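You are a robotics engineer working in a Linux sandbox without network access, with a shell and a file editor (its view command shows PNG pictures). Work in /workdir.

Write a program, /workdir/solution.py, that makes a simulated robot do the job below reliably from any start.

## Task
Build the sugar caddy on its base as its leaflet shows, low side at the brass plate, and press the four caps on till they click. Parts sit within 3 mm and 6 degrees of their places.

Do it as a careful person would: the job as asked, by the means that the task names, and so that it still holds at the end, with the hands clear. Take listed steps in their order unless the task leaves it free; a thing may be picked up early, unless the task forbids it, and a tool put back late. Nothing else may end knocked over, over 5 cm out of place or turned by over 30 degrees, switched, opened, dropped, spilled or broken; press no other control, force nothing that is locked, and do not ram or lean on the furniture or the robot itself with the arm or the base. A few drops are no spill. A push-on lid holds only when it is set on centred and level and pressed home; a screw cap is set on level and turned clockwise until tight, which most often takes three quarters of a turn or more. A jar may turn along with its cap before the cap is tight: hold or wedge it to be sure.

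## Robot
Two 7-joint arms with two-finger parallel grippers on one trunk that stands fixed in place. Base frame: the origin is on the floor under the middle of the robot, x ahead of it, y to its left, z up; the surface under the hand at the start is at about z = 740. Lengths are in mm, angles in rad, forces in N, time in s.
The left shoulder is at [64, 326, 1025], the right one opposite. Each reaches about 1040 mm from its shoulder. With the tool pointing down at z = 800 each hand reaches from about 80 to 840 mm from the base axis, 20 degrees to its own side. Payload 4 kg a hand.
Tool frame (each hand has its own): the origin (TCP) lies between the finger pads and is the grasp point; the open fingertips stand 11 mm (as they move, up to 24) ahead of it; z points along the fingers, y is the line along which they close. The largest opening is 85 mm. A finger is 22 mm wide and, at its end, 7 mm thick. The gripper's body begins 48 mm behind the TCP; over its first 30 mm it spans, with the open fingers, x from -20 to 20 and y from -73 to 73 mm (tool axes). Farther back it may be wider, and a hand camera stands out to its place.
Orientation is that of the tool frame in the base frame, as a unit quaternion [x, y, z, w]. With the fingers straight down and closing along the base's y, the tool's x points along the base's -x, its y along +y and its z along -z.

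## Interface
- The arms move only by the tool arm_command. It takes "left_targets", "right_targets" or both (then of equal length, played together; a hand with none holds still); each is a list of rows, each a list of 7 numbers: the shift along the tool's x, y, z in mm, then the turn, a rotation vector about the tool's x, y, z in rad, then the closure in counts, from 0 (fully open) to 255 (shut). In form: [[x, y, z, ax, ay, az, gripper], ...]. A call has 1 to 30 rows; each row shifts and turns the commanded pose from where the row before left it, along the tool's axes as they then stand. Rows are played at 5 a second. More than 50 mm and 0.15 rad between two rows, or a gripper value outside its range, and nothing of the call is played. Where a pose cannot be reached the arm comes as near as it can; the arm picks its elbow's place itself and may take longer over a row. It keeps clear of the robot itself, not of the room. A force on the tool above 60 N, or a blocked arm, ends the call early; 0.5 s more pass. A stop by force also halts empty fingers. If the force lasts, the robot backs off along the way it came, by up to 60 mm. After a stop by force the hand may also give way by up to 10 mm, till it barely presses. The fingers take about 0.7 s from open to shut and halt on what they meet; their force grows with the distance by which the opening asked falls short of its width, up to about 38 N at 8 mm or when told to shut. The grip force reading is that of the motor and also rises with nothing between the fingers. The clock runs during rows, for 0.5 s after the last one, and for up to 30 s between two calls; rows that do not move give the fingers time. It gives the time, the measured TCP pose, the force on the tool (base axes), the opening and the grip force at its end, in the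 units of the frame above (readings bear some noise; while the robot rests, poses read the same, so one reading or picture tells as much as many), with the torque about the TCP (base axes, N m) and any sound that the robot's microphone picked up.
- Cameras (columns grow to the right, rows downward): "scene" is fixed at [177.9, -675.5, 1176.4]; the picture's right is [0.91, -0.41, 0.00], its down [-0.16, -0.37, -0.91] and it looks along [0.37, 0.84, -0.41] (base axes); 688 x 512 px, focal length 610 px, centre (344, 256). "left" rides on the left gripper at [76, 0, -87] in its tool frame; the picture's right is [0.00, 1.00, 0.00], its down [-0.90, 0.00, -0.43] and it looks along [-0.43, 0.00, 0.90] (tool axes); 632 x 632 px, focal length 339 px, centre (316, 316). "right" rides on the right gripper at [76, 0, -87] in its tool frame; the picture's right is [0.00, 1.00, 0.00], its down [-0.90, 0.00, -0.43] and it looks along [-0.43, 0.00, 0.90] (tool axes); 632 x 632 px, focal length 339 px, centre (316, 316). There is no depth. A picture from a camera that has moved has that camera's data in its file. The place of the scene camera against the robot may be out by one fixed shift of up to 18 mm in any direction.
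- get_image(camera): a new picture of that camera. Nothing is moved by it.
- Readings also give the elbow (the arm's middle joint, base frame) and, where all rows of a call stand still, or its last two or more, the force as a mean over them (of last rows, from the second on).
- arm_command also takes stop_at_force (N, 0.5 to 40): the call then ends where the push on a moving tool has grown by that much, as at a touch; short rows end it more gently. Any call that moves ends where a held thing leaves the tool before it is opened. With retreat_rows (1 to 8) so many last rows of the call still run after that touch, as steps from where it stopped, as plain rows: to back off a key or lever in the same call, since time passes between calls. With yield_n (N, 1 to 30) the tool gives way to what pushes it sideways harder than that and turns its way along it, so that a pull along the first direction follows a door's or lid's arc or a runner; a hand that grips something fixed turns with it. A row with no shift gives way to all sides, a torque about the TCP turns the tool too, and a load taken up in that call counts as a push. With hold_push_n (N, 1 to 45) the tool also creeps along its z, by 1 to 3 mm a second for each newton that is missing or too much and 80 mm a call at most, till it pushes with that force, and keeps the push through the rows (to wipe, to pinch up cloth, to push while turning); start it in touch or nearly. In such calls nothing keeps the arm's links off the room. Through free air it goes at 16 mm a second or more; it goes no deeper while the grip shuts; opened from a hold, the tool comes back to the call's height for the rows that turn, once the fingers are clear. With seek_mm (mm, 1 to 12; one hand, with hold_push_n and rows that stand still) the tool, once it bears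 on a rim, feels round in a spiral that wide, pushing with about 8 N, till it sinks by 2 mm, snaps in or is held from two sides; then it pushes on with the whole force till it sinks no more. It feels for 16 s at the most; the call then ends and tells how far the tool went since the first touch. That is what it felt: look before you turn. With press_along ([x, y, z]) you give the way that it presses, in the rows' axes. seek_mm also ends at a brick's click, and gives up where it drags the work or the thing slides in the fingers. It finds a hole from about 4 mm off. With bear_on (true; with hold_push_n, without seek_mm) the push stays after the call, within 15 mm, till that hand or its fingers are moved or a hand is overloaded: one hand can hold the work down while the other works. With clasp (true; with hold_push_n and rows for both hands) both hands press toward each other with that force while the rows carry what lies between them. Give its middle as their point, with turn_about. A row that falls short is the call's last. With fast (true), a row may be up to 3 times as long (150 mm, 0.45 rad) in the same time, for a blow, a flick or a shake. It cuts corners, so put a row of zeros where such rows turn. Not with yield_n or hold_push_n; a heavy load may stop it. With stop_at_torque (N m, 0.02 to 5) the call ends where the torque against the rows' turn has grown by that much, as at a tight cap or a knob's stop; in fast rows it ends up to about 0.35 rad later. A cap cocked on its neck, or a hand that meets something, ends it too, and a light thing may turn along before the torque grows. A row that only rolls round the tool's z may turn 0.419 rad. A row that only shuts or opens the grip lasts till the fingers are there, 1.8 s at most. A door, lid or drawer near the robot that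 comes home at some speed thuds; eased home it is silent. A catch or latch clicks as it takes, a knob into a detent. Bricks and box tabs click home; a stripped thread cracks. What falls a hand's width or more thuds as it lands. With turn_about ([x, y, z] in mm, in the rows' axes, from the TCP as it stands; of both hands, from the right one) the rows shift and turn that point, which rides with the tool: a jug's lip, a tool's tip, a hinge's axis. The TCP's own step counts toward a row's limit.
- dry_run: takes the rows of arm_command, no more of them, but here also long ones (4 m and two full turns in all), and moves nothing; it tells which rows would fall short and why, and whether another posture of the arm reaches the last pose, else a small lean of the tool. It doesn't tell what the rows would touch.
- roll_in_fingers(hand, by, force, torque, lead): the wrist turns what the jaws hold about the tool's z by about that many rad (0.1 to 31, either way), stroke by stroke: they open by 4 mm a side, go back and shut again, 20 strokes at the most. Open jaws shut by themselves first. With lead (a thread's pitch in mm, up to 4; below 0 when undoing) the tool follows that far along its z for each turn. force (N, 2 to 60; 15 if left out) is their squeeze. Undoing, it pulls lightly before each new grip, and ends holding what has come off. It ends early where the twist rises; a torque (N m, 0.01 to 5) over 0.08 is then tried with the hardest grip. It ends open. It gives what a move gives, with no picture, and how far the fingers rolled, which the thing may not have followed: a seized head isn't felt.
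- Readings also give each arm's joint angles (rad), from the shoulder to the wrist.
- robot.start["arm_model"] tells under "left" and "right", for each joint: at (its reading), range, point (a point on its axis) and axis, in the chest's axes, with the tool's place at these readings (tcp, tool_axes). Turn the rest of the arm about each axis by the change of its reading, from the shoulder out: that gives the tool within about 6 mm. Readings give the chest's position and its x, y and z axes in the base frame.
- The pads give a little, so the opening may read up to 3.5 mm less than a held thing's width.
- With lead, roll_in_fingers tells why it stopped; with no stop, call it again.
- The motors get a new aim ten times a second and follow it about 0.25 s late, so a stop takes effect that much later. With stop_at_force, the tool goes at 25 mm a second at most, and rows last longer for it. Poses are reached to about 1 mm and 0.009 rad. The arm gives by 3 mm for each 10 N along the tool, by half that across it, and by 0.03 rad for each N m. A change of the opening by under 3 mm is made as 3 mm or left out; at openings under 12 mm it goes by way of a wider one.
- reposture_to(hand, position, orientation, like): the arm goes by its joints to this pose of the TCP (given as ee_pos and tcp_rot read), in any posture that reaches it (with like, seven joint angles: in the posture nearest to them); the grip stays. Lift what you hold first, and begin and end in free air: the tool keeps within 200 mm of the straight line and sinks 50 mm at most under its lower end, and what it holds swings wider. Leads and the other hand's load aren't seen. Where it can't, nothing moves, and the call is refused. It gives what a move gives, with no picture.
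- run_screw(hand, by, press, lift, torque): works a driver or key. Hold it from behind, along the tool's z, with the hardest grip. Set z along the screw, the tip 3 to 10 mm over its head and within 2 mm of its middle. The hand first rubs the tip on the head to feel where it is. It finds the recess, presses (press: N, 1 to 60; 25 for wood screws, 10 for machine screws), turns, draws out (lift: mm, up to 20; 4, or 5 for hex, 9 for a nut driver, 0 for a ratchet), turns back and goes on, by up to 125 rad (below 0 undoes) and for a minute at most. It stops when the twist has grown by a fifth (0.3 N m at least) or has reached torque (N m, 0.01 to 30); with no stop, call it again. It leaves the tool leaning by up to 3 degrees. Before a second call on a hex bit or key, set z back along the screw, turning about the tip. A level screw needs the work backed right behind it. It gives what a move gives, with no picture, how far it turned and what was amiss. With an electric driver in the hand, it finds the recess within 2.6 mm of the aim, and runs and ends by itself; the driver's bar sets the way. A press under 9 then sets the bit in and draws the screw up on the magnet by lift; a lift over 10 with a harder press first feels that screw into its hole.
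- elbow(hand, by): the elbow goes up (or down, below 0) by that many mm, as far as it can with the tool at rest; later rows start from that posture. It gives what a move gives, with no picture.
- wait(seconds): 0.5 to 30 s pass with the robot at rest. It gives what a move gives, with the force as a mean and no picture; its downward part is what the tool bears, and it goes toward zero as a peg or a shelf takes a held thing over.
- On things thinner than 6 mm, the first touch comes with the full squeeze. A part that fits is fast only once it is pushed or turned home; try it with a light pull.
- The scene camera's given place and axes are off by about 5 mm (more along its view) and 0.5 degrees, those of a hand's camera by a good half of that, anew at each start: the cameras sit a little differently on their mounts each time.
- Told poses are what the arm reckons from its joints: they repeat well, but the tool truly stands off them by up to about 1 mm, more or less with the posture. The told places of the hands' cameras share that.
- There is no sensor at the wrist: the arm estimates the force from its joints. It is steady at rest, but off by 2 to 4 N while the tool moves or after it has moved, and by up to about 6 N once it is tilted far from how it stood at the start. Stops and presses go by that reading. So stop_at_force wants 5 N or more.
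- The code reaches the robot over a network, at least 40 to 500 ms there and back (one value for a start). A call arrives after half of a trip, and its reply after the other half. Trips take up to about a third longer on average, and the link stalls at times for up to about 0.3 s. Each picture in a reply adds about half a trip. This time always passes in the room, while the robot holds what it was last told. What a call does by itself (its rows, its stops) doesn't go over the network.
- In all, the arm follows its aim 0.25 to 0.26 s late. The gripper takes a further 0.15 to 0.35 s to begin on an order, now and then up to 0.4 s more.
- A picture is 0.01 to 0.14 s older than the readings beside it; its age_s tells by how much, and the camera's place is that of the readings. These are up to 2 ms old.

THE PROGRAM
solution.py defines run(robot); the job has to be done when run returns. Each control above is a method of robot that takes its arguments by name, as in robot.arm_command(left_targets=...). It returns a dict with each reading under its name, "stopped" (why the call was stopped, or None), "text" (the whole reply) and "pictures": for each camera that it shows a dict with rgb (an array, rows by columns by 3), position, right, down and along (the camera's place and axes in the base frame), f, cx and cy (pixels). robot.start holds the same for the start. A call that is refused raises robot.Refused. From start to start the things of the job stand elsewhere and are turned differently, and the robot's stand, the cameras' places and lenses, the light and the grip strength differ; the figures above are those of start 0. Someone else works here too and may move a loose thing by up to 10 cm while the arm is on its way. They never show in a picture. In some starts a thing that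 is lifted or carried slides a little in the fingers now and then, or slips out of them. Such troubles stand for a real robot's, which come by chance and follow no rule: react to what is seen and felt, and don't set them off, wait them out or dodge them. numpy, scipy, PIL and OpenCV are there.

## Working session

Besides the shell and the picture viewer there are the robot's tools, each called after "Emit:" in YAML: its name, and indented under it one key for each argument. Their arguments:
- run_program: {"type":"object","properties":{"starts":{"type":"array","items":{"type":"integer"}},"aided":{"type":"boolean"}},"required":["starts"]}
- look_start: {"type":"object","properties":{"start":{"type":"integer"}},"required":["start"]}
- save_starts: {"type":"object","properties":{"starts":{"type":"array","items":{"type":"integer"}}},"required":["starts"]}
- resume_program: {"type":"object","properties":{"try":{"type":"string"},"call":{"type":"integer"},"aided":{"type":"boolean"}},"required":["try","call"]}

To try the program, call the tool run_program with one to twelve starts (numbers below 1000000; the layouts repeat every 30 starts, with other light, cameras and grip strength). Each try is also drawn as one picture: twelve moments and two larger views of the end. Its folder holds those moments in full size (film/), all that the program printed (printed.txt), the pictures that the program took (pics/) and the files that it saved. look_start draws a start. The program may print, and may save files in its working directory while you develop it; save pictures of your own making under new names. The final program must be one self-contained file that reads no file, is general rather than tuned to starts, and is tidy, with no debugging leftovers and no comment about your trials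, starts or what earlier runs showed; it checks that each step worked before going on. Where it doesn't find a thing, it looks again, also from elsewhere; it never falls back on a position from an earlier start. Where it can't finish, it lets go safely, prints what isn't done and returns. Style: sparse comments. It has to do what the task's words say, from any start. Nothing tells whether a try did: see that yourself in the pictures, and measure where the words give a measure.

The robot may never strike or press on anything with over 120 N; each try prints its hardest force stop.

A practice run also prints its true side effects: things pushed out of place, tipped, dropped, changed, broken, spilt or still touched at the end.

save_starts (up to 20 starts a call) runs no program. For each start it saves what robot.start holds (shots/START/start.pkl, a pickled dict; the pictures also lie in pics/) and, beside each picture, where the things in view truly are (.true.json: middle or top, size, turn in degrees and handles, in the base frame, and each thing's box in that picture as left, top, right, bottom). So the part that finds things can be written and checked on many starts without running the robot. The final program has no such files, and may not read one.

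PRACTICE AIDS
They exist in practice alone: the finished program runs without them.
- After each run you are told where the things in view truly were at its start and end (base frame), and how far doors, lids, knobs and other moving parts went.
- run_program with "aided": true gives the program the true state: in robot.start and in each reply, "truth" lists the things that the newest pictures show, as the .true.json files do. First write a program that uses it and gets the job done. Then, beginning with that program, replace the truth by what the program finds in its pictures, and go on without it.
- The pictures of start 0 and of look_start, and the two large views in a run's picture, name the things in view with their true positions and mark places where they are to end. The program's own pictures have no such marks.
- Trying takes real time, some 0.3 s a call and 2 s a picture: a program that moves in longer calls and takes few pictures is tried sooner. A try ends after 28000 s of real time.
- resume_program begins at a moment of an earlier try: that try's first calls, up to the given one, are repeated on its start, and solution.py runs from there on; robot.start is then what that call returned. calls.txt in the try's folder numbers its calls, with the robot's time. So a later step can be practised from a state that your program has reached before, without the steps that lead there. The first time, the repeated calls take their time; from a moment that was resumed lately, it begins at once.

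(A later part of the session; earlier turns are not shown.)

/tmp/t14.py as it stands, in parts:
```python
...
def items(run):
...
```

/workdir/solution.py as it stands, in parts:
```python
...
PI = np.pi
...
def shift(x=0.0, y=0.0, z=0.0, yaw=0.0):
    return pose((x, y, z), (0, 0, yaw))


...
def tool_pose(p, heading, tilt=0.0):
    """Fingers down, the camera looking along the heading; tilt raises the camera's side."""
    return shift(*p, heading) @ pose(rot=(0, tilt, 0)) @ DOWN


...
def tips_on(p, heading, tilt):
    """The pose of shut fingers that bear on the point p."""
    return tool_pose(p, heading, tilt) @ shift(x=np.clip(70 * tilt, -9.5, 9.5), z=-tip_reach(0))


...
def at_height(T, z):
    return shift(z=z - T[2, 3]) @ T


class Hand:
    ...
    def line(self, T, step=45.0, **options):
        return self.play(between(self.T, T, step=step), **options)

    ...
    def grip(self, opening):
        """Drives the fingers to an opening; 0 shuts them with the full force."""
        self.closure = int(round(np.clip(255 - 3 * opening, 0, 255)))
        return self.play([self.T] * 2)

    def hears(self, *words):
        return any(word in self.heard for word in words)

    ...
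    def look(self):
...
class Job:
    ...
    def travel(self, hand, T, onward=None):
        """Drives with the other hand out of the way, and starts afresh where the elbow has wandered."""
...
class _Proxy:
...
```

```bash
cd /workdir && for d in runs/055_*; do echo "$(basename $d): $(grep 'placed cap' $d/log.txt | tail -4 | awk '{printf "%s/%s ", $6,$7}')"; done; sed -n '/===== cap/,$p' runs/055_start51001/log.txt | grep -E "=====|SETBACK|EVENT|down|pressed|placed cap|pull|gripped" | cut -c1-190 | head -60
```

```text
055_start421: 0.93/120 0.87/120 0.90/142 0.81/176 
055_start423: 0.89/162 0.87/178 0.93/120 0.88/131 
055_start425: 0.96/148 0.92/120 0.93/120 0.97/162 
055_start431: 0.90/174 0.90/120 0.94/92 0.94/198 
055_start433: 0.88/120 0.95/198 0.93/141 0.88/120 
055_start434: 0.76/106 0.86/145 0.80/120 0.63/133 
055_start436: 0.84/120 0.73/176 0.89/165 0.81/120 
055_start444: 0.80/120 0.90/134 0.88/175 0.85/120 
055_start447: 0.92/165 0.94/109 0.92/180 0.94/120 
055_start51001: 0.88/120 0.95/138 0.97/177 0.92/120 
055_start62017: 0.90/201 0.91/120 0.90/185 0.88/112 
055_start873340: 0.93/118 0.92/240 0.94/104 0.92/240 
p119 c449 ===== cap left 0 [268.63 21.94 740.00] [-118.00 -78.00 52.00] -0.00
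p121 c463 gripped cap 30.10 [0.40 -0.40 0.20] [-0.16 -0.24 0.10 | -2.0 -2.0 -4.0]
p124 c472 down 0.57 [0.20 1.00 4.00]
p124 c477 EVENT 721.90 snap stopped in row 7 (left hand): the force on the tool changed by as much as was asked; the commanded pose now li 0.00 17.90 [375.90 290.20 851.30] [329.90 -539.80 1
p124 c477 pressed snap [-0.60 0.00 1.10] [0.75 -0.81 0.48]
p125 c480 placed cap 0.00 0.91 60 [-0.46 -0.01 2.74 | 0.1 -0.4 0.0]
p125 c480 placed cap 32.00 0.12 60 [-0.73 0.01 -1.70 | 0.0 -0.7 0.0]
p125 c480 ===== cap right 0 [301.18 90.05 740.00] [118.00 -78.00 52.00] -0.00
p127 c492 gripped cap 29.10 [1.10 1.60 0.60] [-0.15 0.28 -0.80 | -2.0 2.0 0.0]
p131 c502 EVENT 760.50 None stopped in row 6 (right hand): the force on the tool changed by as much as was asked; the commanded pose now l 42.20 29.10 [329.80 539.80 1059.40] [376.10 54.70 8
p131 c502 down 0.11 [0.70 -0.40 3.80]
p131 c507 EVENT 768.90 None stopped in row 7 (right hand): the force on the tool changed by as much as was asked; the commanded pose now l 42.20 0.00 [329.80 539.80 1059.40] [376.40 54.70 85
p131 c510 EVENT 771.60 snap None 42.20 0.00 [329.60 539.70 1059.50] [376.70 55.20 850.10]
p131 c510 pressed snap [-0.40 -2.70 16.60] [0.96 1.02 -1.26]
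p132 c513 placed cap 0.00 0.91 60 [0.01 0.82 0.97 | -0.3 -0.2 -0.1]
p132 c513 placed cap 32.00 0.34 60 [0.18 1.25 1.92 | -1.3 0.1 0.0]
p132 c513 ===== cap left 0 [319.27 -231.92 740.00] [118.00 78.00 84.00] -0.00
p134 c527 gripped cap 29.40 [-0.50 0.10 -0.60] [0.47 0.57 0.15 | -2.0 -8.0 -8.0]
p138 c537 down 1.00 [-0.60 0.00 4.90]
p138 c542 EVENT 821.40 None stopped in row 7 (left hand): the force on the tool changed by as much as was asked; the commanded pose now li 0.00 42.20 [532.80 54.90 883.30] [330.10 -539.90 10
p138 c546 EVENT 824.90 snap None 0.00 42.20 [533.60 53.90 882.10] [329.70 -539.90 1060.20]
p138 c546 pressed snap [-2.70 1.70 21.00] [1.92 -1.16 -0.07]
p139 c549 placed cap 0.00 0.96 60 [-0.85 -0.07 1.40 | 0.1 -0.5 -0.0]
p139 c549 ===== cap left 0 [359.69 -7.28 740.00] [-118.00 78.00 84.00] -0.00
p141 c558 gripped cap 29.40 [-0.70 0.20 1.00] [-0.02 0.11 0.03 | -0.3 4.5 -7.2]
p145 c568 down 1.75 [-0.70 0.30 5.40]
p145 c573 EVENT 863.10 None stopped in row 7 (left hand): the force on the tool changed by as much as was asked; the commanded pose now li 0.00 42.20 [530.70 290.50 883.30] [330.10 -540.00 1
p145 c576 EVENT 865.90 snap None 0.00 42.20 [531.80 290.60 882.10] [329.80 -540.10 1060.10]
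p145 c576 pressed snap [-4.60 -0.20 15.70] [1.44 -0.02 0.50]
p146 c579 placed cap 0.00 0.92 60 [-0.67 -0.63 1.44 | 0.4 -0.1 -0.0]
p150 c589 placed cap 0.00 0.88 120 [-0.34 0.04 0.78 | 0.7 -0.0 -0.0]
p150 c589 placed cap 0.00 0.95 138 [0.09 0.22 -1.13 | 0.5 -0.4 -0.1]
p150 c589 placed cap 0.00 0.97 177 [-0.22 -0.17 -0.52 | 0.9 -1.9 0.0]
p150 c589 placed cap 0.00 0.92 120 [0.15 0.24 0.16 | -1.5 1.5 -0.2]
```

```bash
cd /workdir && cp solution.py /tmp/solution_055.py && grep -h "pressed" runs/04[5-7]*/log.txt runs/05[1-5]*/log.txt | awk '{gsub(/[\[\]]/,""); if ($4=="snap") print int($7/5)*5}' | sort -n | uniq -c | tr '\n' ';'; echo; for f in runs/04[5-7]*/log.txt runs/05[1-5]*/log.txt; do grep -A3 -E "EVENT.* snap stopped" $f | grep -E "pressed|placed cap" | cut -c1-90 | sed "s|^|$(echo $f | cut -d/ -f2) |"; done | head -40; sed -n '/^def grasps/,/^def /p' src/70_plan.py; tail -12 runs/055_start51001/calls.txt | tr '\n' ';'
```

```text
     12 0;      1 5;     18 10;     69 15;    118 20;     98 25;     32 30;      2 35;
055_start51001 p124 c477 pressed snap [-0.60 0.00 1.10] [0.75 -0.81 0.48]
055_start51001 p125 c480 placed cap 0.00 0.91 60 [-0.46 -0.01 2.74 | 0.1 -0.4 0.0]
055_start51001 p125 c480 placed cap 32.00 0.12 60 [-0.73 0.01 -1.70 | 0.0 -0.7 0.0]
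def grasps(name):
    """Tool poses in a part's frame, each with a cost."""
    if name == "cap":
        options = [(h, tilt, 25.0 + 11 * abs(tilt), 10 * abs(tilt)) for h in range(0, 360, 30)
                   for tilt in (0, 0.12, -0.12)]
    elif "post" in name:
        options = [(h, tilt, top_of(name) - 2, 3 * abs(tilt) + 2 * (tilt < 0)) for h in range(0, 360, 90)
                   for tilt in (0, 0.22, 0.44, -0.22, -0.44)]
    else:
        options = [(h, tilt, top_of(name) + (7 if name == "long divider" else 3), cost) for h in (0, 180)
                   for tilt, cost in ((0.4, 0), (0.22, 0.7), (0, 2), (-0.22, 4), (-0.4, 5))]
    return [(tool_pose((0, 0, z), np.radians(h), tilt), cost) for h, tilt, z, cost in options]


def twins(name):
581 872.1 s dry_run;582 875.6 s arm_command;583 875.8 s get_image;584 877.3 s arm_command;585 877.5 s get_image;586 879.1 s arm_command;587 879.3 s get_image;588 881.0 s arm_command;589 881.2 s get_image;590 883.0 s dry_run;591 886.1 s arm_command;592 888.5 s reposture_to;
```

```bash
cd /workdir && for f in runs/04[5-7]*/log.txt runs/05[1-5]*/log.txt; do awk -v r=$(echo $f | cut -d/ -f2) '/===== cap/{pl=$0} /pressed snap/{s=$0; gsub(/[\[\]]/,"",s); split(s,a," "); if (a[7]<10) {print r, $0; n=2}} /placed cap/{if(n>0){print "    ", $3,$4,$5,$6,$7,$8,$9,$10; n--}}' $f; done | cut -c1-120 | head -42
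cat /tmp/solution_055.py > solution.py; cat >> solution.py <<'E'


def run(robot):
    st = robot.start
    st["arm_model"] = {s: {"point": [[0,0,0],[64, 326 * k, 0]]} for s, k in (("left", 1), ("right", -1))}
    st["chest position"] = [0, 0, 1024.7]
    job = Job(_Proxy(robot))
    hand = job.hands[0]
    job.base.T = shift(454, 172, 760, -PI / 2)
    job.parked = list(job.hands)
    job.rack_x = 460
    top = np.array([376, 290.5, 826.0])
    T = tips_on(top, PI, 0)
    hand.grip(0)
    print(job.travel(hand, shift(z=50) @ T, T))
    hand.line(shift(z=12) @ T, step=8)
    hand.line(shift(z=-4) @ T, step=2.5, stop_at_force=6)
    for k in range(12):
        print(hand.heard, hand.force, hand.T[:3, 3] - T[:3, 3])
        if hand.force[2] > 38 or hand.line(shift(z=-3.5) @ hand.T)["stopped"]:
            break
    hand.line(shift(z=100) @ hand.T, step=10)
    print(hand.heard)
    hand.grip(60)
    hand.look()
E
```

```text
045_start15 p154 c647 pressed snap [1.00 -0.30 1.70] [-0.24 0.41 -0.34]
045_start15 p154 c654 pressed snap [0.60 -0.10 1.40] [1.22 -0.35 -0.70]
045_start18 p142 c558 pressed snap [0.50 -0.10 6.00] [0.97 0.58 -1.23]
046_start26 p138 c566 pressed snap [-2.00 -0.50 1.00] [1.29 -0.66 -0.28]
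046_start27 p240 c929 pressed snap [0.30 1.90 2.00] [-0.01 -0.19 -0.15]
047_start302 p144 c578 pressed snap [0.20 1.90 2.00] [0.03 -0.15 0.41]
047_start302 p144 c585 pressed snap [0.90 0.20 -0.50] [-0.02 -0.32 -0.14]
047_start305 p184 c755 pressed snap [0.80 -1.10 -0.50] [0.70 -0.12 -0.84]
047_start306 p138 c547 pressed snap [-0.90 -2.30 2.10] [0.35 0.63 -0.48]
047_start307 p225 c1023 pressed snap [-0.50 -0.50 1.90] [0.89 -0.12 -2.49]
047_start307 p232 c1077 pressed snap [-0.80 -2.30 3.40] [0.76 -1.04 -1.47]
047_start307 p232 c1084 pressed snap [-1.00 0.10 0.80] [0.31 0.76 1.44]
055_start51001 p124 c477 pressed snap [-0.60 0.00 1.10] [0.75 -0.81 0.48]
     placed cap 0.00 0.91 60 [-0.46 -0.01 2.74
     placed cap 32.00 0.12 60 [-0.73 0.01 -1.70
```

Emit:
resume_program:
  try: "055_start51001"
  call: 592

```text
start 51001: the program ran to its end; ended at 907 s after 13 calls; force stops 0; side effects: none; picture: runs/056_start51001/film.png
truly, at the start (base frame, mm): caddy base middle [454.0, 172.0, 750.0], turned -90.0 degrees; short post middle [254.0, -84.0, 776.0], turned -76.0 degrees; short post middle [250.0, 249.0, 776.0], turned -151.0 degrees; tall post middle [261.0, 320.0, 792.0], turned -176.0 degrees; tall post middle [240.0, 127.0, 792.0], turned -82.0 degrees; low front board middle [405.0, 512.0, 775.0], turned 0.0 degrees; tall back board middle [405.0, 416.0, 791.0], turned 0.0 degrees; long divider middle [405.0, 464.0, 777.0], turned 0.0 degrees; long divider middle [405.0, 368.0, 777.0], turned 0.0 degrees; sloped end board middle [460.0, -68.0, 790.0], turned 0.0 degrees; sloped end board middle [460.0, -164.0, 790.0], turned 0.0 degrees; sloped divider middle [460.0, -116.0, 791.0], turned 0.0 degrees; sloped divider middle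 [460.0, -212.0, 791.0], turned 0.0 degrees; brass post cap middle [302.0, 90.0, 747.0], turned 19.0 degrees; brass post cap middle [319.0, -232.0, 747.0], turned 37.0 degrees; brass post cap middle [269.0, 22.0, 747.0], turned 120.0 degrees
truly, at the end (base frame, mm): caddy base middle [454.0, 172.0, 750.0], turned -90.0 degrees; short post middle [377.0, 291.0, 784.0], turned -90.0 degrees; short post middle [376.0, 55.0, 784.0], turned 0.0 degrees; tall post middle [533.0, 290.0, 800.0], turned 180.0 degrees; low front board middle [376.0, 173.0, 783.0], turned 90.0 degrees; tall back board middle [532.0, 172.0, 799.0], turned -90.0 degrees; long divider middle [481.0, 172.0, 785.0], turned 90.0 degrees; long divider middle [429.0, 173.0, 785.0], turned 90.0 degrees; sloped end board middle [454.0, 54.0, 798.0], turned 0.0 degrees; sloped end board middle [455.0, 291.0, 798.0], turned 0.0 degrees; sloped divider middle [455.0, 212.0, 799.0], turned 0.0 degrees; sloped divider middle [455.0, 134.0, 799.0], turned 0.0 degrees; brass post cap middle [376.0, 55.0, 819.0], turned 18.0 degrees; brass post cap middle [377.0, 290.0, 820.0], turned -61.0 degrees; brass post cap middle [533.0, 290.0, 851.0], turned -39.0 degrees; caddy leaflet middle [684.0, 395.0, 873.0], turned -88.0 degrees
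True
 [ 0.4 -0.9  1. ] [ 0.2 -0.4  1.4]
 [-0.7 -0.2  7.1] [ 0.5 -0.5  1.3]
 [-2.4 -0.7 17.7] [ 0.9 -0.3  1.2]
 [-3.  -0.1 24.9] [ 0.8 -0.5  1.2]
 [-4.9  0.6 35.2] [ 1.  -0.7  1. ]
 [-6.5  1.2 42.8] [ 1.2 -0.8  0.9]
```

```bash
cd /workdir && cat /tmp/solution_055.py > solution.py; cat >> solution.py <<'E'


def run(robot):
    st = robot.start
    st["arm_model"] = {s: {"point": [[0,0,0],[64, 326 * k, 0]]} for s, k in (("left", 1), ("right", -1))}
    st["chest position"] = [0, 0, 1024.7]
    job = Job(_Proxy(robot))
    hand = job.hands[0]
    job.base.T = shift(454, 172, 760, -PI / 2)
    job.parked = list(job.hands)
    job.rack_x = 460
    T = tool_pose((376, 290.3, 813 + 25), PI, 0)
    hand.grip(42)
    print(job.travel(hand, shift(z=50) @ T, T))
    hand.look()
    hand.line(T, step=5, stop_at_force=9)
    hand.grip(0)
    for k in range(6):
        print(hand.heard, hand.force, hand.opening, hand.T[:3, 3] - T[:3, 3])
        if hand.T[2, 3] > T[2, 3] + 7 or hand.line(shift(z=2.5) @ hand.T)["stopped"]:
            break
    hand.look()
E
sed -n '468,480p' runs/055_start51001/calls.txt | tr '\n' ';'; sed -n '/p121 c463 gripped/,/p125 c480/p' runs/055_start51001/log.txt | cut -c1-250
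```

```text
468 708.9 s arm_command;469 709.0 s get_image;470 711.1 s arm_command;471 711.3 s get_image;472 713.4 s arm_command;473 714.9 s arm_command;474 716.6 s arm_command;475 718.3 s arm_command;476 719.5 s arm_command;477 721.9 s arm_command;478 723.8 s arm_command;479 725.8 s arm_command;480 726.0 s get_image;p121 c463 gripped cap 30.10 [0.40 -0.40 0.20] [-0.16 -0.24 0.10 | -2.0 -2.0 -4.0]
p122 c464 load 0 0.95 39 [-0.42 -0.11 -0.13 | -0.1 0.4 -0.0]
p122 c466 dry left hand would fall short: row 9, 10, 11 (row 9: joint 4 at its end (1 is at the shoulder); short by 26.0 mm and 0.209 rad; another posture of the arm reaches 
p123 c469 caddy 0.83 1080 [-0.21 -1.39 -0.02 | -0.3 1.3 1.4]
p123 c469 load 0 0.97 39 [0.31 -0.01 -0.51 | 0.0 -0.0 -0.0]
p124 c471 caddy 0.79 825 [0.25 -0.00 -0.16 | -1.3 -0.8 -0.6]
p124 c471 load 0 0.97 39 [0.13 -0.02 -0.31 | -0.0 0.1 0.0]
p124 c471 align [0.45 -0.44 -0.27 | 3.1 1.1 0.5]
p124 c472 down 0.57 [0.20 1.00 4.00]
p124 c477 EVENT 721.90 snap stopped in row 7 (left hand): the force on the tool changed by as much as was asked; the commanded pose now li 0.00 17.90 [375.90 290.20 851.30] [329.90 -539.80 1060.50]
p124 c477 pressed snap [-0.60 0.00 1.10] [0.75 -0.81 0.48]
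p125 c480 placed cap 0.00 0.91 60 [-0.46 -0.01 2.74 | 0.1 -0.4 0.0]
```

Emit:
resume_program:
  try: "055_start51001"
  call: 592

```text
start 51001: the program ran to its end; ended at 903 s after 11 calls; force stops 0; side effects: caddy cap2 is still touched; picture: runs/057_start51001/film.png
truly, at the start (base frame, mm): caddy base middle [454.0, 172.0, 750.0], turned -90.0 degrees; short post middle [254.0, -84.0, 776.0], turned -76.0 degrees; short post middle [250.0, 249.0, 776.0], turned -151.0 degrees; tall post middle [261.0, 320.0, 792.0], turned -176.0 degrees; tall post middle [240.0, 127.0, 792.0], turned -82.0 degrees; low front board middle [405.0, 512.0, 775.0], turned 0.0 degrees; tall back board middle [405.0, 416.0, 791.0], turned 0.0 degrees; long divider middle [405.0, 464.0, 777.0], turned 0.0 degrees; long divider middle [405.0, 368.0, 777.0], turned 0.0 degrees; sloped end board middle [460.0, -68.0, 790.0], turned 0.0 degrees; sloped end board middle [460.0, -164.0, 790.0], turned 0.0 degrees; sloped divider middle [460.0, -116.0, 791.0], turned 0.0 degrees; sloped divider middle [460.0, -212.0, 791.0], turned 0.0 degrees; brass post cap middle [302.0, 90.0, 747.0], turned 19.0 degrees; brass post cap middle [319.0, -232.0, 747.0], turned 37.0 degrees; brass post cap middle [269.0, 22.0, 747.0], turned 120.0 degrees
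truly, at the end (base frame, mm): caddy base middle [454.0, 172.0, 750.0], turned -90.0 degrees; short post middle [376.0, 291.0, 793.0], turned -90.0 degrees; short post middle [376.0, 54.0, 784.0], turned 0.0 degrees; tall post middle [534.0, 290.0, 800.0], turned 180.0 degrees; low front board middle [376.0, 172.0, 787.0], turned 90.0 degrees; tall back board middle [533.0, 172.0, 799.0], turned -90.0 degrees; long divider middle [481.0, 172.0, 786.0], turned 90.0 degrees; long divider middle [429.0, 172.0, 788.0], turned 90.0 degrees; sloped end board middle [454.0, 54.0, 798.0], turned 0.0 degrees; sloped end board middle [456.0, 291.0, 802.0], turned 0.0 degrees; sloped divider middle [456.0, 211.0, 802.0], turned 0.0 degrees; sloped divider middle [455.0, 133.0, 801.0], turned 0.0 degrees; brass post cap middle [376.0, 54.0, 819.0], turned 18.0 degrees; brass post cap middle [376.0, 291.0, 830.0], turned -61.0 degrees; brass post cap middle [536.0, 290.0, 852.0], turned -39.0 degrees; caddy leaflet middle [684.0, 395.0, 873.0], turned -88.0 degrees
True
 [ 0.2 -0.9 -0.2] 30.1 [0.10803775 0.6956773  0.04629116]
 [ 0.5 -0.3 -2.3] 30.1 [0.00803775 0.7956773  1.64629116]
 [-0.1 -0.6 -2.9] 30.1 [-0.09196225  0.8956773   4.44629116]
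 [-0.1 -0.5 -3.5] 30.1 [-0.19196225  0.8956773   6.74629116]
 [-0.2 -0.2 -3.6] 30.1 [-0.09196225  0.7956773   9.44629116]
```

```bash
cd /workdir && cat /tmp/solution_055.py > solution.py; cat >> solution.py <<'E'


def run(robot):
    st = robot.start
    st["arm_model"] = {s: {"point": [[0,0,0],[64, 326 * k, 0]]} for s, k in (("left", 1), ("right", -1))}
    st["chest position"] = [0, 0, 1024.7]
    job = Job(_Proxy(robot))
    hand = job.hands[0]
    hand.closure = 255
    print(hand.T[:3, 3])
    hand.line(at_height(hand.T, 853.5), step=2.5)
    for k in range(14):
        print(hand.heard, hand.force, hand.T[:3, 3])
        if hand.hears("snap") or hand.line(shift(z=-2) @ hand.T)["stopped"]:
            break
    hand.line(shift(z=80) @ hand.T, step=10)
    hand.grip(60)
    hand.look()
E
```

```text
(no output)
```

Emit:
resume_program:
  try: "055_start51001"
  call: 476

```text
start 51001: the program ran to its end; ended at 729 s after 8 calls; force stops 0; side effects: none; picture: runs/058_start51001/film.png
truly, at the start (base frame, mm): caddy base middle [454.0, 172.0, 750.0], turned -90.0 degrees; short post middle [254.0, -84.0, 776.0], turned -76.0 degrees; short post middle [250.0, 249.0, 776.0], turned -151.0 degrees; tall post middle [261.0, 320.0, 792.0], turned -176.0 degrees; tall post middle [240.0, 127.0, 792.0], turned -82.0 degrees; low front board middle [405.0, 512.0, 775.0], turned 0.0 degrees; tall back board middle [405.0, 416.0, 791.0], turned 0.0 degrees; long divider middle [405.0, 464.0, 777.0], turned 0.0 degrees; long divider middle [405.0, 368.0, 777.0], turned 0.0 degrees; sloped end board middle [460.0, -68.0, 790.0], turned 0.0 degrees; sloped end board middle [460.0, -164.0, 790.0], turned 0.0 degrees; sloped divider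 middle [460.0, -116.0, 791.0], turned 0.0 degrees; sloped divider middle [460.0, -212.0, 791.0], turned 0.0 degrees; brass post cap middle [302.0, 90.0, 747.0], turned 19.0 degrees; brass post cap middle [319.0, -232.0, 747.0], turned 37.0 degrees; brass post cap middle [269.0, 22.0, 747.0], turned 120.0 degrees
truly, at the end (base frame, mm): caddy base middle [454.0, 172.0, 750.0], turned -90.0 degrees; short post middle [376.0, 291.0, 784.0], turned -90.0 degrees; short post middle [375.0, 54.0, 784.0], turned -1.0 degrees; tall post middle [533.0, 290.0, 800.0], turned 180.0 degrees; low front board middle [376.0, 173.0, 783.0], turned 90.0 degrees; tall back board middle [533.0, 172.0, 799.0], turned -90.0 degrees; long divider middle [481.0, 172.0, 785.0], turned 90.0 degrees; long divider middle [429.0, 173.0, 785.0], turned 90.0 degrees; sloped end board middle [454.0, 54.0, 798.0], turned 0.0 degrees; sloped end board middle [455.0, 291.0, 798.0], turned 0.0 degrees; sloped divider middle [455.0, 212.0, 799.0], turned 0.0 degrees; sloped divider middle [455.0, 134.0, 799.0], turned 0.0 degrees; brass post cap middle [302.0, 90.0, 747.0], turned 19.0 degrees; brass post cap middle [319.0, -232.0, 747.0], turned 37.0 degrees; brass post cap middle [376.0, 291.0, 851.0], turned -60.0 degrees; brass post cap middle [359.0, -7.0, 747.0], turned -159.0 degrees
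[375.1 291.7 862. ]
 [-0.6 -0.3 -0.3] [375.7 290.3 854.3]
 [-0.7 -0.9 -0.8] [375.2 291.3 852. ]
 [0.  0.  3.2] [375.5 291.4 851.4]
 [-0.7  0.6  7.6] [375.7 291.3 851.2]
snap [-1.6  0.7 12.2] [376.1 291.  850.9]
```

```bash
cd /workdir && cp /tmp/solution_055.py solution.py; grep -E "found cap|SETBACK" runs/055_start434/log.txt | cut -c1-120; echo; grep -B14 -A6 "SETBACK" runs/055_start423/log.txt | grep -v "load\|face" | cut -c1-200; grep -h "reposture again" runs/055*/log.txt | head
```

```text
p11 c49 found cap 0.84 [301.68 -225.59 740.00] 0.00
p11 c49 found cap 0.76 [266.95 -469.35 740.00] 0.00
p11 c49 found cap 0.67 [464.28 -215.71 740.00] -0.00
p11 c49 found cap 0.49 [419.29 -469.12 740.00] -0.00
p11 c49 SETBACK not found: cap 
p23 c93 found cap 0.88 [266.98 -469.55 740.00] 0.00
p23 c93 found cap 0.73 [421.46 -469.75 740.00] 0.00
p23 c93 found cap 0.73 [301.60 -225.65 740.00] -0.00
p23 c93 found cap 0.64 [464.64 -215.73 740.00] 0.00
p144 c557 SETBACK the cap slipped out of the fingers 
p150 c581 found cap 0.58 [483.33 -226.41 740.00] 0.00
p150 c581 found cap 0.57 [421.48 -469.08 740.00] 0.00

p133 c517 align [-0.49 -0.41 -0.79 | 6.8 -3.1 1.6]
p133 c518 down 2.79 [0.70 -0.80 5.00]
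p133 c523 EVENT 844.80 None stopped in row 7 (right hand): the force on the tool changed by as much as was asked; the commanded pose now l 42.50 0.00 [330.70 539.40 1060.70] [697.70 -23.60 884.70]
p133 c529 EVENT 851.30 snap None 42.50 0.00 [330.20 539.30 1060.90] [699.50 -22.50 883.60]
p133 c529 pressed snap [-3.10 -2.00 23.60] [1.82 1.39 2.62]
p134 c532 placed cap 0.00 0.94 60 [-0.11 -0.87 2.08 | 0.7 0.2 -0.0]
p134 c532 ===== cap left 1.08 [551.94 -125.88 740.00] [-118.00 78.00 84.00] -0.00
p135 c538 see 0.94 [1.02 1.08 -0.01 | 0.0 -0.0 0.0]
p136 c540 see 0.88 [-0.18 0.16 -0.30 | -0.0 -0.0 -0.0]
p136 c543 gripped cap 29.60 [-0.30 0.70 0.30] [-0.04 -0.20 -0.01 | 1.4 1.4 -2.8]
p137 c547 SETBACK the place of the cap is out of reach 
p138 c549 aside 0.00 [518.00 -114.00 740.00] False
p138 c552 set down [-0.16 -0.77 -0.61] [-0.10 -0.20 1.60]
p144 c576 base again 0.79
p144 c576 ===== cap left 0.41 [518.00 -114.00 740.00] [-118.00 78.00 84.00] -0.00
p144 c579 reposture right True [0.18 0.12 0.95] 1.34
p78 c303 reposture again right [0.01 0.09 0.74] 1.33
p114 c438 reposture again right [0.00 0.09 0.74] 1.33
p144 c580 reposture again right [-0.01 0.09 0.73] 1.34
p91 c335 reposture again right [-0.17 0.09 0.56] 1.34
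p106 c398 reposture again left [0.48 0.61 1.88] -1.59
p107 c409 reposture again left [0.54 0.46 1.74] -1.48
p85 c302 reposture again right [-0.09 0.08 0.64] 1.33
p86 c311 reposture again right [-0.11 0.08 0.61] 1.33
p-1 c4 reposture again right [-0.06 0.09 0.67] 1.34
p30 c117 reposture again right [0.01 0.09 0.75] 1.34
```

```bash
cd /workdir && f=$(grep -l "reposture again left \[0.48" runs/055*/log.txt); echo $f; grep -E "reposture|=====" $f | sed -n '/c39[0-9]/,$p' | cut -c1-120 | head -14; sed -n '395,413p' $(dirname $f)/calls.txt | tr '\n' ';'; echo; python3 - <<'E'
import glob,re,collections
n=collections.Counter(); lows=[]; extra=[]; sees=[]
for f in sorted(glob.glob('/workdir/runs/04[5-7]*/log.txt')+glob.glob('/workdir/runs/05[1-5]*/log.txt')):
    by=collections.defaultdict(list); cap=False
    for l in open(f):
        w=l.split()
        if w[2:4]==['found','cap']: by[w[1]].append(float(w[4]))
        if w[2]=='=====': cap=w[3]=='cap'
        if cap and w[2]=='see' and not w[3].startswith('['): sees.append((float(w[3]),f[14:27]))
    if by:
        k=list(by)[0]; v=by[k]; n[len(v)]+=1; lows.append(v[:4][-1]); extra+=v[4:]
print(n, sorted(lows)[:12], sorted(extra)[-10:]); print(sorted(sees)[:16])
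E
```

```text
runs/055_start425/log.txt
p106 c396 reposture left True [0.48 0.61 1.89] -1.59
p106 c398 reposture again left [0.48 0.61 1.88] -1.59
p107 c404 ===== sloped divider right 0.88 [459.67 -312.19 751.27] [-39.30 0.00 0.00] 0.22
p107 c407 reposture left True [0.55 0.42 1.72] -1.47
p107 c409 reposture again left [0.54 0.46 1.74] -1.48
p114 c438 ===== sloped divider right 0.84 [459.78 -216.19 750.82] [39.30 0.00 0.00] 0.22
p123 c470 ===== cap left 0.08 [234.00 -169.93 740.00] [-118.00 -78.00 52.00] -0.00
p130 c506 ===== cap left 0.27 [239.80 -306.84 740.00] [118.00 -78.00 52.00] -0.00
p137 c566 ===== cap right 0 [284.00 -6.00 740.00] [118.00 78.00 84.00] -0.00
p144 c602 ===== cap left 0 [240.43 -252.20 740.00] [118.00 -78.00 52.00] -0.00
p153 c640 ===== cap left 0.61 [241.46 -253.95 740.00] [118.00 -78.00 52.00] -0.00
p159 c672 ===== cap left 0 [319.63 -162.02 740.00] [-118.00 78.00 84.00] -0.00
395 610.0 s dry_run;396 617.5 s arm_command;397 618.7 s reposture_to;398 621.0 s elbow;399 623.1 s reposture_to;400 623.4 s dry_run;401 628.5 s arm_command;402 628.7 s get_image;403 630.2 s arm_command;404 630.4 s dry_run;405 635.5 s arm_command;406 636.8 s reposture_to;407 638.5 s elbow;408 650.5 s reposture_to;409 650.7 s dry_run;410 653.3 s arm_command;411 653.5 s get_image;412 655.0 s arm_command;413 655.2 s get_image;
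Counter({4: 73}) [0.49, 0.65, 0.66, 0.69, 0.72, 0.74, 0.74, 0.75, 0.76, 0.77, 0.78, 0.79] []
[(0.02, '046_start24/l'), (0.02, '047_start303/'), (0.02, '051_start331/'), (0.03, '045_start20/l'), (0.03, '051_start346/'), (0.03, '055_start6201'), (0.05, '045_start15/l'), (0.06, '045_start21/l'), (0.06, '046_start27/l'), (0.07, '047_start307/'), (0.08, '046_start28/l'), (0.08, '052_start375/'), (0.1, '045_start22/l'), (0.12, '052_start377/'), (0.53, '052_start388/'), (0.61, '045_start20/l')]
```

```bash
cd /workdir && python3 - <<'E'
import glob,re,collections
S=collections.defaultdict(list)
for f in sorted(glob.glob('/workdir/runs/04[5-7]*/log.txt')+glob.glob('/workdir/runs/05[1-5]*/log.txt')):
    cur=None; r=f.split('/')[3].replace('_start','/')
    for l in open(f):
        w=l.split()
        if w[2]=='=====': cur='catch' if w[3]=='catch' else 'cap' if w[3]=='cap' else 'post' if w[4]=='post' else 'board'
        if w[2]=='see' and not w[3].startswith('['): S['see '+str(cur)].append((float(w[3]),r))
        if w[2]=='caddy': S['caddy'].append((float(w[3]),r))
        if w[2:4]==['base','again']: S['again'].append((float(w[4]),r))
        if w[2]=='rack': S['rack'].append((float(w[3]),r))
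        if w[2]=='found' and w[4]=='post' and int(w[1][1:])<60: S['found post'].append((float(w[5]),r))
        if w[2:5]==['placed','cap','0.00']: S['placed cap'].append((float(w[5]),r))
        if w[2]=='plate' and w[3]!='None': S['plate'].append((float(w[3]),r))
for k,v in S.items():
    v=sorted(x for x in v if x[0]>0.45) if k!='plate' else sorted(v,key=lambda x:abs(x[0]-0.055))
    print(k,len(v),' '.join('%.2f(%s)'%x for x in v[:9]))
E
```

```text
rack 148 0.80(051/342) 0.81(053/123459) 0.85(053/413) 0.85(055/425) 0.86(045/19) 0.86(053/400) 0.86(053/904533) 0.87(047/311) 0.88(045/21)
found post 345 0.46(046/29) 0.46(052/379) 0.46(055/423) 0.48(052/362) 0.48(052/375) 0.48(053/394) 0.48(053/396) 0.49(046/27) 0.49(051/354)
caddy 5968 0.62(047/307) 0.63(045/15) 0.63(047/307) 0.64(045/20) 0.65(047/307) 0.65(047/307) 0.66(046/27) 0.66(047/307) 0.66(047/307)
plate 73 0.01(051/335) 0.00(047/307) 0.00(047/311) -0.00(051/337) 0.00(051/341) 0.00(052/337) 0.00(052/367) -0.00(055/425) 0.00(055/431)
see post 616 0.84(053/394) 0.86(053/394) 0.86(055/421) 0.87(047/302) 0.87(051/337) 0.87(051/337) 0.88(051/337) 0.88(051/337) 0.89(051/337)
see board 1194 0.78(055/434) 0.79(047/309) 0.80(051/357) 0.80(051/357) 0.81(053/400) 0.82(047/307) 0.82(051/357) 0.82(053/400) 0.83(047/305)
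see cap 752 0.53(052/388) 0.61(045/20) 0.62(046/27) 0.74(055/434) 0.78(053/400) 0.79(045/19) 0.80(053/904533) 0.81(045/19) 0.81(046/26)
placed cap 423 0.63(055/434) 0.67(052/337) 0.73(052/378) 0.73(053/394) 0.73(055/436) 0.74(052/378) 0.74(052/378) 0.74(053/416) 0.75(051/331)
again 83 0.65(047/307) 0.67(047/307) 0.68(047/307) 0.68(053/904533) 0.70(045/15) 0.70(047/307) 0.70(053/904533) 0.74(051/357) 0.75(046/27)
see catch 6 0.85(046/25) 0.87(052/378) 0.88(046/25) 0.90(047/309) 0.93(046/25) 0.97(047/309)
```

```bash
cd /workdir; ls src tools; wc -l src/*; cat src/60_find.py
```

```text
src:
10_head.py
20_shapes.py
30_kit.py
40_view.py
50_hand.py
60_find.py
65_fallen.py
70_plan.py
80_job.py
90_main.py
dev_extra.py

tools:
base_lib.py
brief.sh
build.sh
case.sh
dev.py
droptest.sh
ed.py
ends.py
fits.py
mont.py
rect.py
resume.py
show.py
state.py
summ.py
    66 src/10_head.py
   124 src/20_shapes.py
   100 src/30_kit.py
   206 src/40_view.py
   220 src/50_hand.py
   197 src/60_find.py
   210 src/65_fallen.py
   299 src/70_plan.py
   891 src/80_job.py
    10 src/90_main.py
    53 src/dev_extra.py
  2376 total

# ---------------------------------------------------------------- finding things

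CELL = 3.0
GRID = np.stack(np.meshgrid(np.arange(140, 820, CELL), np.arange(-780, 720, CELL), indexing="ij"), -1)


def hues(rgb):
    """Yellowness and redness."""
    r, g, b = np.moveaxis(np.log(rgb + 8), -1, 0)
    return g - b, r - g


def colours(view):
    """Masks of the kit's materials, told apart by their hue against the table's grey."""
    if view.masks is None:
        yellow, red = hues(cv2.GaussianBlur(view.smooth, (0, 0), 0.7))
        uv = view.project(np.c_[GRID[45:165:3, ::3].reshape(-1, 2), np.full(40 * 167, TABLE)])
        y, r = (view.read(uv[view.shows(uv)], image) for image in (yellow, red))
        if len(y) > 50:
            grey = y + r < np.percentile(y + r, 20) + 0.06
            yellow, red = yellow - np.median(y[grey]), red - np.median(r[grey])
        brass = (yellow > 0.22) & (red < 0.37 * yellow)
        reddish = (red > 0.07) & (red > 0.8 * yellow)
        pale = (yellow > 0.14) & ~brass & ~reddish
        masks = {"brass": brass, "pale": pale, "red": reddish, "wood": pale | reddish,
                 "dark": reddish & (red > 0.95 * yellow)}
        view.masks = {name: mask.astype(np.float32) for name, mask in masks.items()}
    return view.masks


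def uncovered(view, bodies):
    """The pixels that neither the gripper nor one of the bodies covers."""
    mask = view.blocked.astype(np.uint8)
    for body in bodies:
        X = apply(body.T, body.shape.corners)
        if apply(inv(view.T), X)[:, 2].min() > 10:
            cv2.fillConvexPoly(mask, cv2.convexHull(view.project(X).round().astype(np.int32)), 1)
    mask[[0, -1]] = mask[:, [0, -1]] = 1
    return 1 - cv2.dilate(mask, np.ones((3, 3), np.uint8)).astype(np.float32)


def evidence(views, colour, heights, known=()):
    """For each cell of the table, from -1 to 1: do the views show this colour at these heights over it?"""
    votes, count = np.zeros(GRID.shape[:2], np.float32), 0.3 * len(heights)
    for view in views:
        free = uncovered(view, known)
        both = np.dstack([(2 * colours(view)[colour] - 1) * free, free])
        for z in heights:
            seen = view.read(view.project(np.dstack([GRID, np.full(GRID.shape[:2], z)])), both)
            votes, count = votes + seen[..., 0], count + seen[..., 1]
    return (votes / count).astype(np.float32)


def peaks(score, number, apart):
    """The best cells that lie some way apart."""
    score, found = score.copy(), []
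    for _ in range(number):
        i = np.unravel_index(score.argmax(), score.shape)
        found.append((i, float(score[i])))
        score[norm(GRID - GRID[i]) < apart] = -9
    return found


def match(layers, yaws, z, number=3):
    """The best poses of a pattern; each layer is a map with the probe points and their weights."""
    best, best_yaw = np.full(GRID.shape[:2], -9.0), np.zeros(GRID.shape[:2])
    n, m = best.shape
    layers = [(np.pad(image, 80), points, weights) for image, points, weights in layers]
    for yaw in yaws:
        score = np.zeros((n, m), np.float32)
        for image, points, weights in layers:
            cells = (points @ shift(yaw=yaw)[:2, :2].T / CELL).round().astype(int) + 80
            for (i, j), weight in zip(cells, weights):
                score += float(weight) * image[i:i + n, j:j + m]
        best_yaw[score > best] = yaw
        best = np.maximum(best, score)
    return [shift(*GRID[i], z, best_yaw[i]) for i, _ in peaks(best, number, 10)]


def rim_points(x, y):
    corners = box(-x, x, -y, y)
    return np.vstack([np.linspace(p, q, 15) for p, q in zip(corners, np.roll(corners, -1, axis=0))])


def best_fit(views, bodies, scene, poses, sigma):
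    """Tries the bodies, led by the first, at each pose and leaves them where the edges fit best."""
    tried = []
    for T in poses:
        move_bodies(bodies, T @ inv(bodies[0].T))
        fit = fit_edges(views, bodies, scene, T, sigma)
        tried.append((fit.support * (fit.count > 30), bodies[0].T))
    support, T = max(tried, key=lambda t: t[0])
    move_bodies(bodies, T @ inv(bodies[0].T))
    return support


def nearest(views, p, number=3):
    """The views that show a point from closest by."""
    views = [view for view in views if view.shows(view.project(p), 15)]
    return sorted(views, key=lambda view: norm(view.T[:3, 3] - p))[:number]


def over(body, X, margin):
    """Which points lie over or under the body, or within the margin of that."""
    return (abs(apply(inv(body.T), X)[..., :2]) < body.shape.high[:2] + margin).all(-1)


def find_base(views, bodies, scene, yaws):
    """Locates the base, which leads the bodies, with all that stands on it."""
    image = evidence(views, "wood", [TABLE + BASE_THICK], scene)
    points = np.vstack([rim_points(135, 95), rim_points(100, 60), rim_points(147, 107)])
    poses = match([(image, points, np.repeat((1, 0.3, -1), 60))], yaws, TABLE + BASE_THICK)
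    return best_fit(nearest(views, poses[0][:3, 3]), bodies, scene, poses, (4, 4, 1.5, 0.002, 0.002, 0.025))


def find_rack(views, names, scene):
    """A rack, followed by its boards, and how well they fit."""
    boards = [Body(name, SHAPES[name], shift(y=RACK_PITCH * k)) for k, name in enumerate(names)]
    layers = []
    for body in boards:
        half, y = body.shape.high[0], body.T[1, 3]
        for share in (-0.8, 0, 0.8):
            x = share * half + np.linspace(-12, 12, 7)
            x = np.r_[x, np.sign(share) * (half + np.array([7, 12]))] if share else x
            image = evidence(views, "red" if "divider" in body.name else "pale",
                             [RACK_FLOOR + top_of(body.name, share * half) - 2], scene)
            layers.append((image, np.c_[x, np.full(len(x), y)], np.where(abs(x) < half, 1, -1)))
    poses = match(layers, np.radians(np.arange(-180, 180, 3)), RACK_FLOOR)
    views = nearest(views, apply(poses[0], (0, 1.5 * RACK_PITCH, 40)))
    bodies = [Body("rack", SHAPES["rack"], np.eye(4))] + boards
    return bodies, best_fit(views, bodies, scene, poses, (4, 4, 1.5, 0.002, 0.002, 0.025))


def grooves_seen(views, post, scene):
    """From -1 to 1: where the post's top should have its grooves, does the colour differ from that beside them?"""
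    votes = 0.0
    for view, yaw in itertools.product(views, (0, PI / 2)):
        X = apply(post.T @ shift(z=top_of(post.name) + 0.2, yaw=yaw), [(11.3, y, 0) for y in (-8.5, -2, 2, 8.5)])
        if view.clear(X, scene + [post]).all():
            a, b, c, d = np.log(view.read(view.project(X)) + 25)
            votes += np.tanh(np.log(norm(b + c - a - d) / 0.4 + 0.1))
    return votes / len(views) / 2


def fit_post(views, post, scene):
    """Shifts and turns a standing post onto the edges, grooves and all, and tells how well it fits."""
    start, tried = post.T, []
    for turn in (0, PI / 4, PI / 8, -PI / 8):
        best_fit(views, [post], scene, [start @ shift(yaw=turn)], (2.5, 2.5, 0.8, 0.002, 0.002, 0.12))
        for T in [post.T @ shift(yaw=k * PI / 2) for k in range(4)]:
            support = best_fit(views, [post], scene, [T], (0.8, 0.8, 0.8, 0.002, 0.002, 0.03))
            tried.append((support + 0.1 * grooves_seen(views, post, scene), support, post.T))
        _, support, T = max(tried, key=lambda t: t[0])
        if support > 0.88:
            break
    post.T = levelled(T, start[2, 3])
    return support


def find_posts(views, scene, wanted, base=None):
    """Posts that stand on the table, or else on the base, and are not in the scene yet, the surest first."""
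    floor = TABLE + BASE_THICK * bool(base)
    image = evidence(views, "dark", floor + np.array([12, 30, 48]), [body for body in scene if body is not base])
    if base:
        image[~over(base, np.dstack([GRID, image]), 0)] = -1
    spots = [np.r_[GRID[i], floor] for i, score in peaks(cv2.blur(image, (9, 9)), wanted + 2, 32) if score > 0.1]
    stand_ins = [Body("short post", SHAPES["short post"], shift(*p)) for p in spots[:wanted]]
    found = []
    for k, p in enumerate(spots):
        if near := nearest(views, p + (0, 0, 64)):
            kinds = [Body(name, SHAPES[name], shift(*p)) for name in ("short post", "tall post")]
            others = scene + stand_ins[:k] + stand_ins[k + 1:]
            found.append(max(((fit_post(near, post, others), post) for post in kinds), key=lambda t: t[0]))
    return sorted(found, key=lambda t: -t[0])


def find_caps(views, scene, wanted):
    image = cv2.blur(evidence(views, "brass", [TABLE + 8], scene), (9, 9))
    found = []
    for i, score in peaks(image, wanted + 2, 28):
        cap, near = Body("cap", SHAPES["cap"], np.eye(4)), nearest(views, np.r_[GRID[i], TABLE + 8])
        if score > 0.2 and near:
            found.append((best_fit(near, [cap], scene, [shift(*GRID[i], TABLE)], (2.5, 2.5, 0.8) + (1e-3,) * 3), cap))
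            cap.T = levelled(cap.T, TABLE)
    return sorted(found, key=lambda t: -t[0])


def plate_contrast(view, T, scene):
    """How much yellower the middle of the base's face at -y is than its flanks; None if it is hidden."""
    X = np.array([(x, -101, z) for x in np.arange(-110, 111, 2.0) for z in (-6, -9, -12)])
    x = abs(X[:, 0])
    X = apply(T, X)
    yellow, red = hues(view.read(view.project(X)))
    ok = view.clear(X, scene)
    middle, flanks = ((yellow - 1.5 * red)[ok & where] for where in (x < 42, x > 52))
    return np.median(middle) - np.median(flanks) if min(len(middle), len(flanks)) > 40 else None
```

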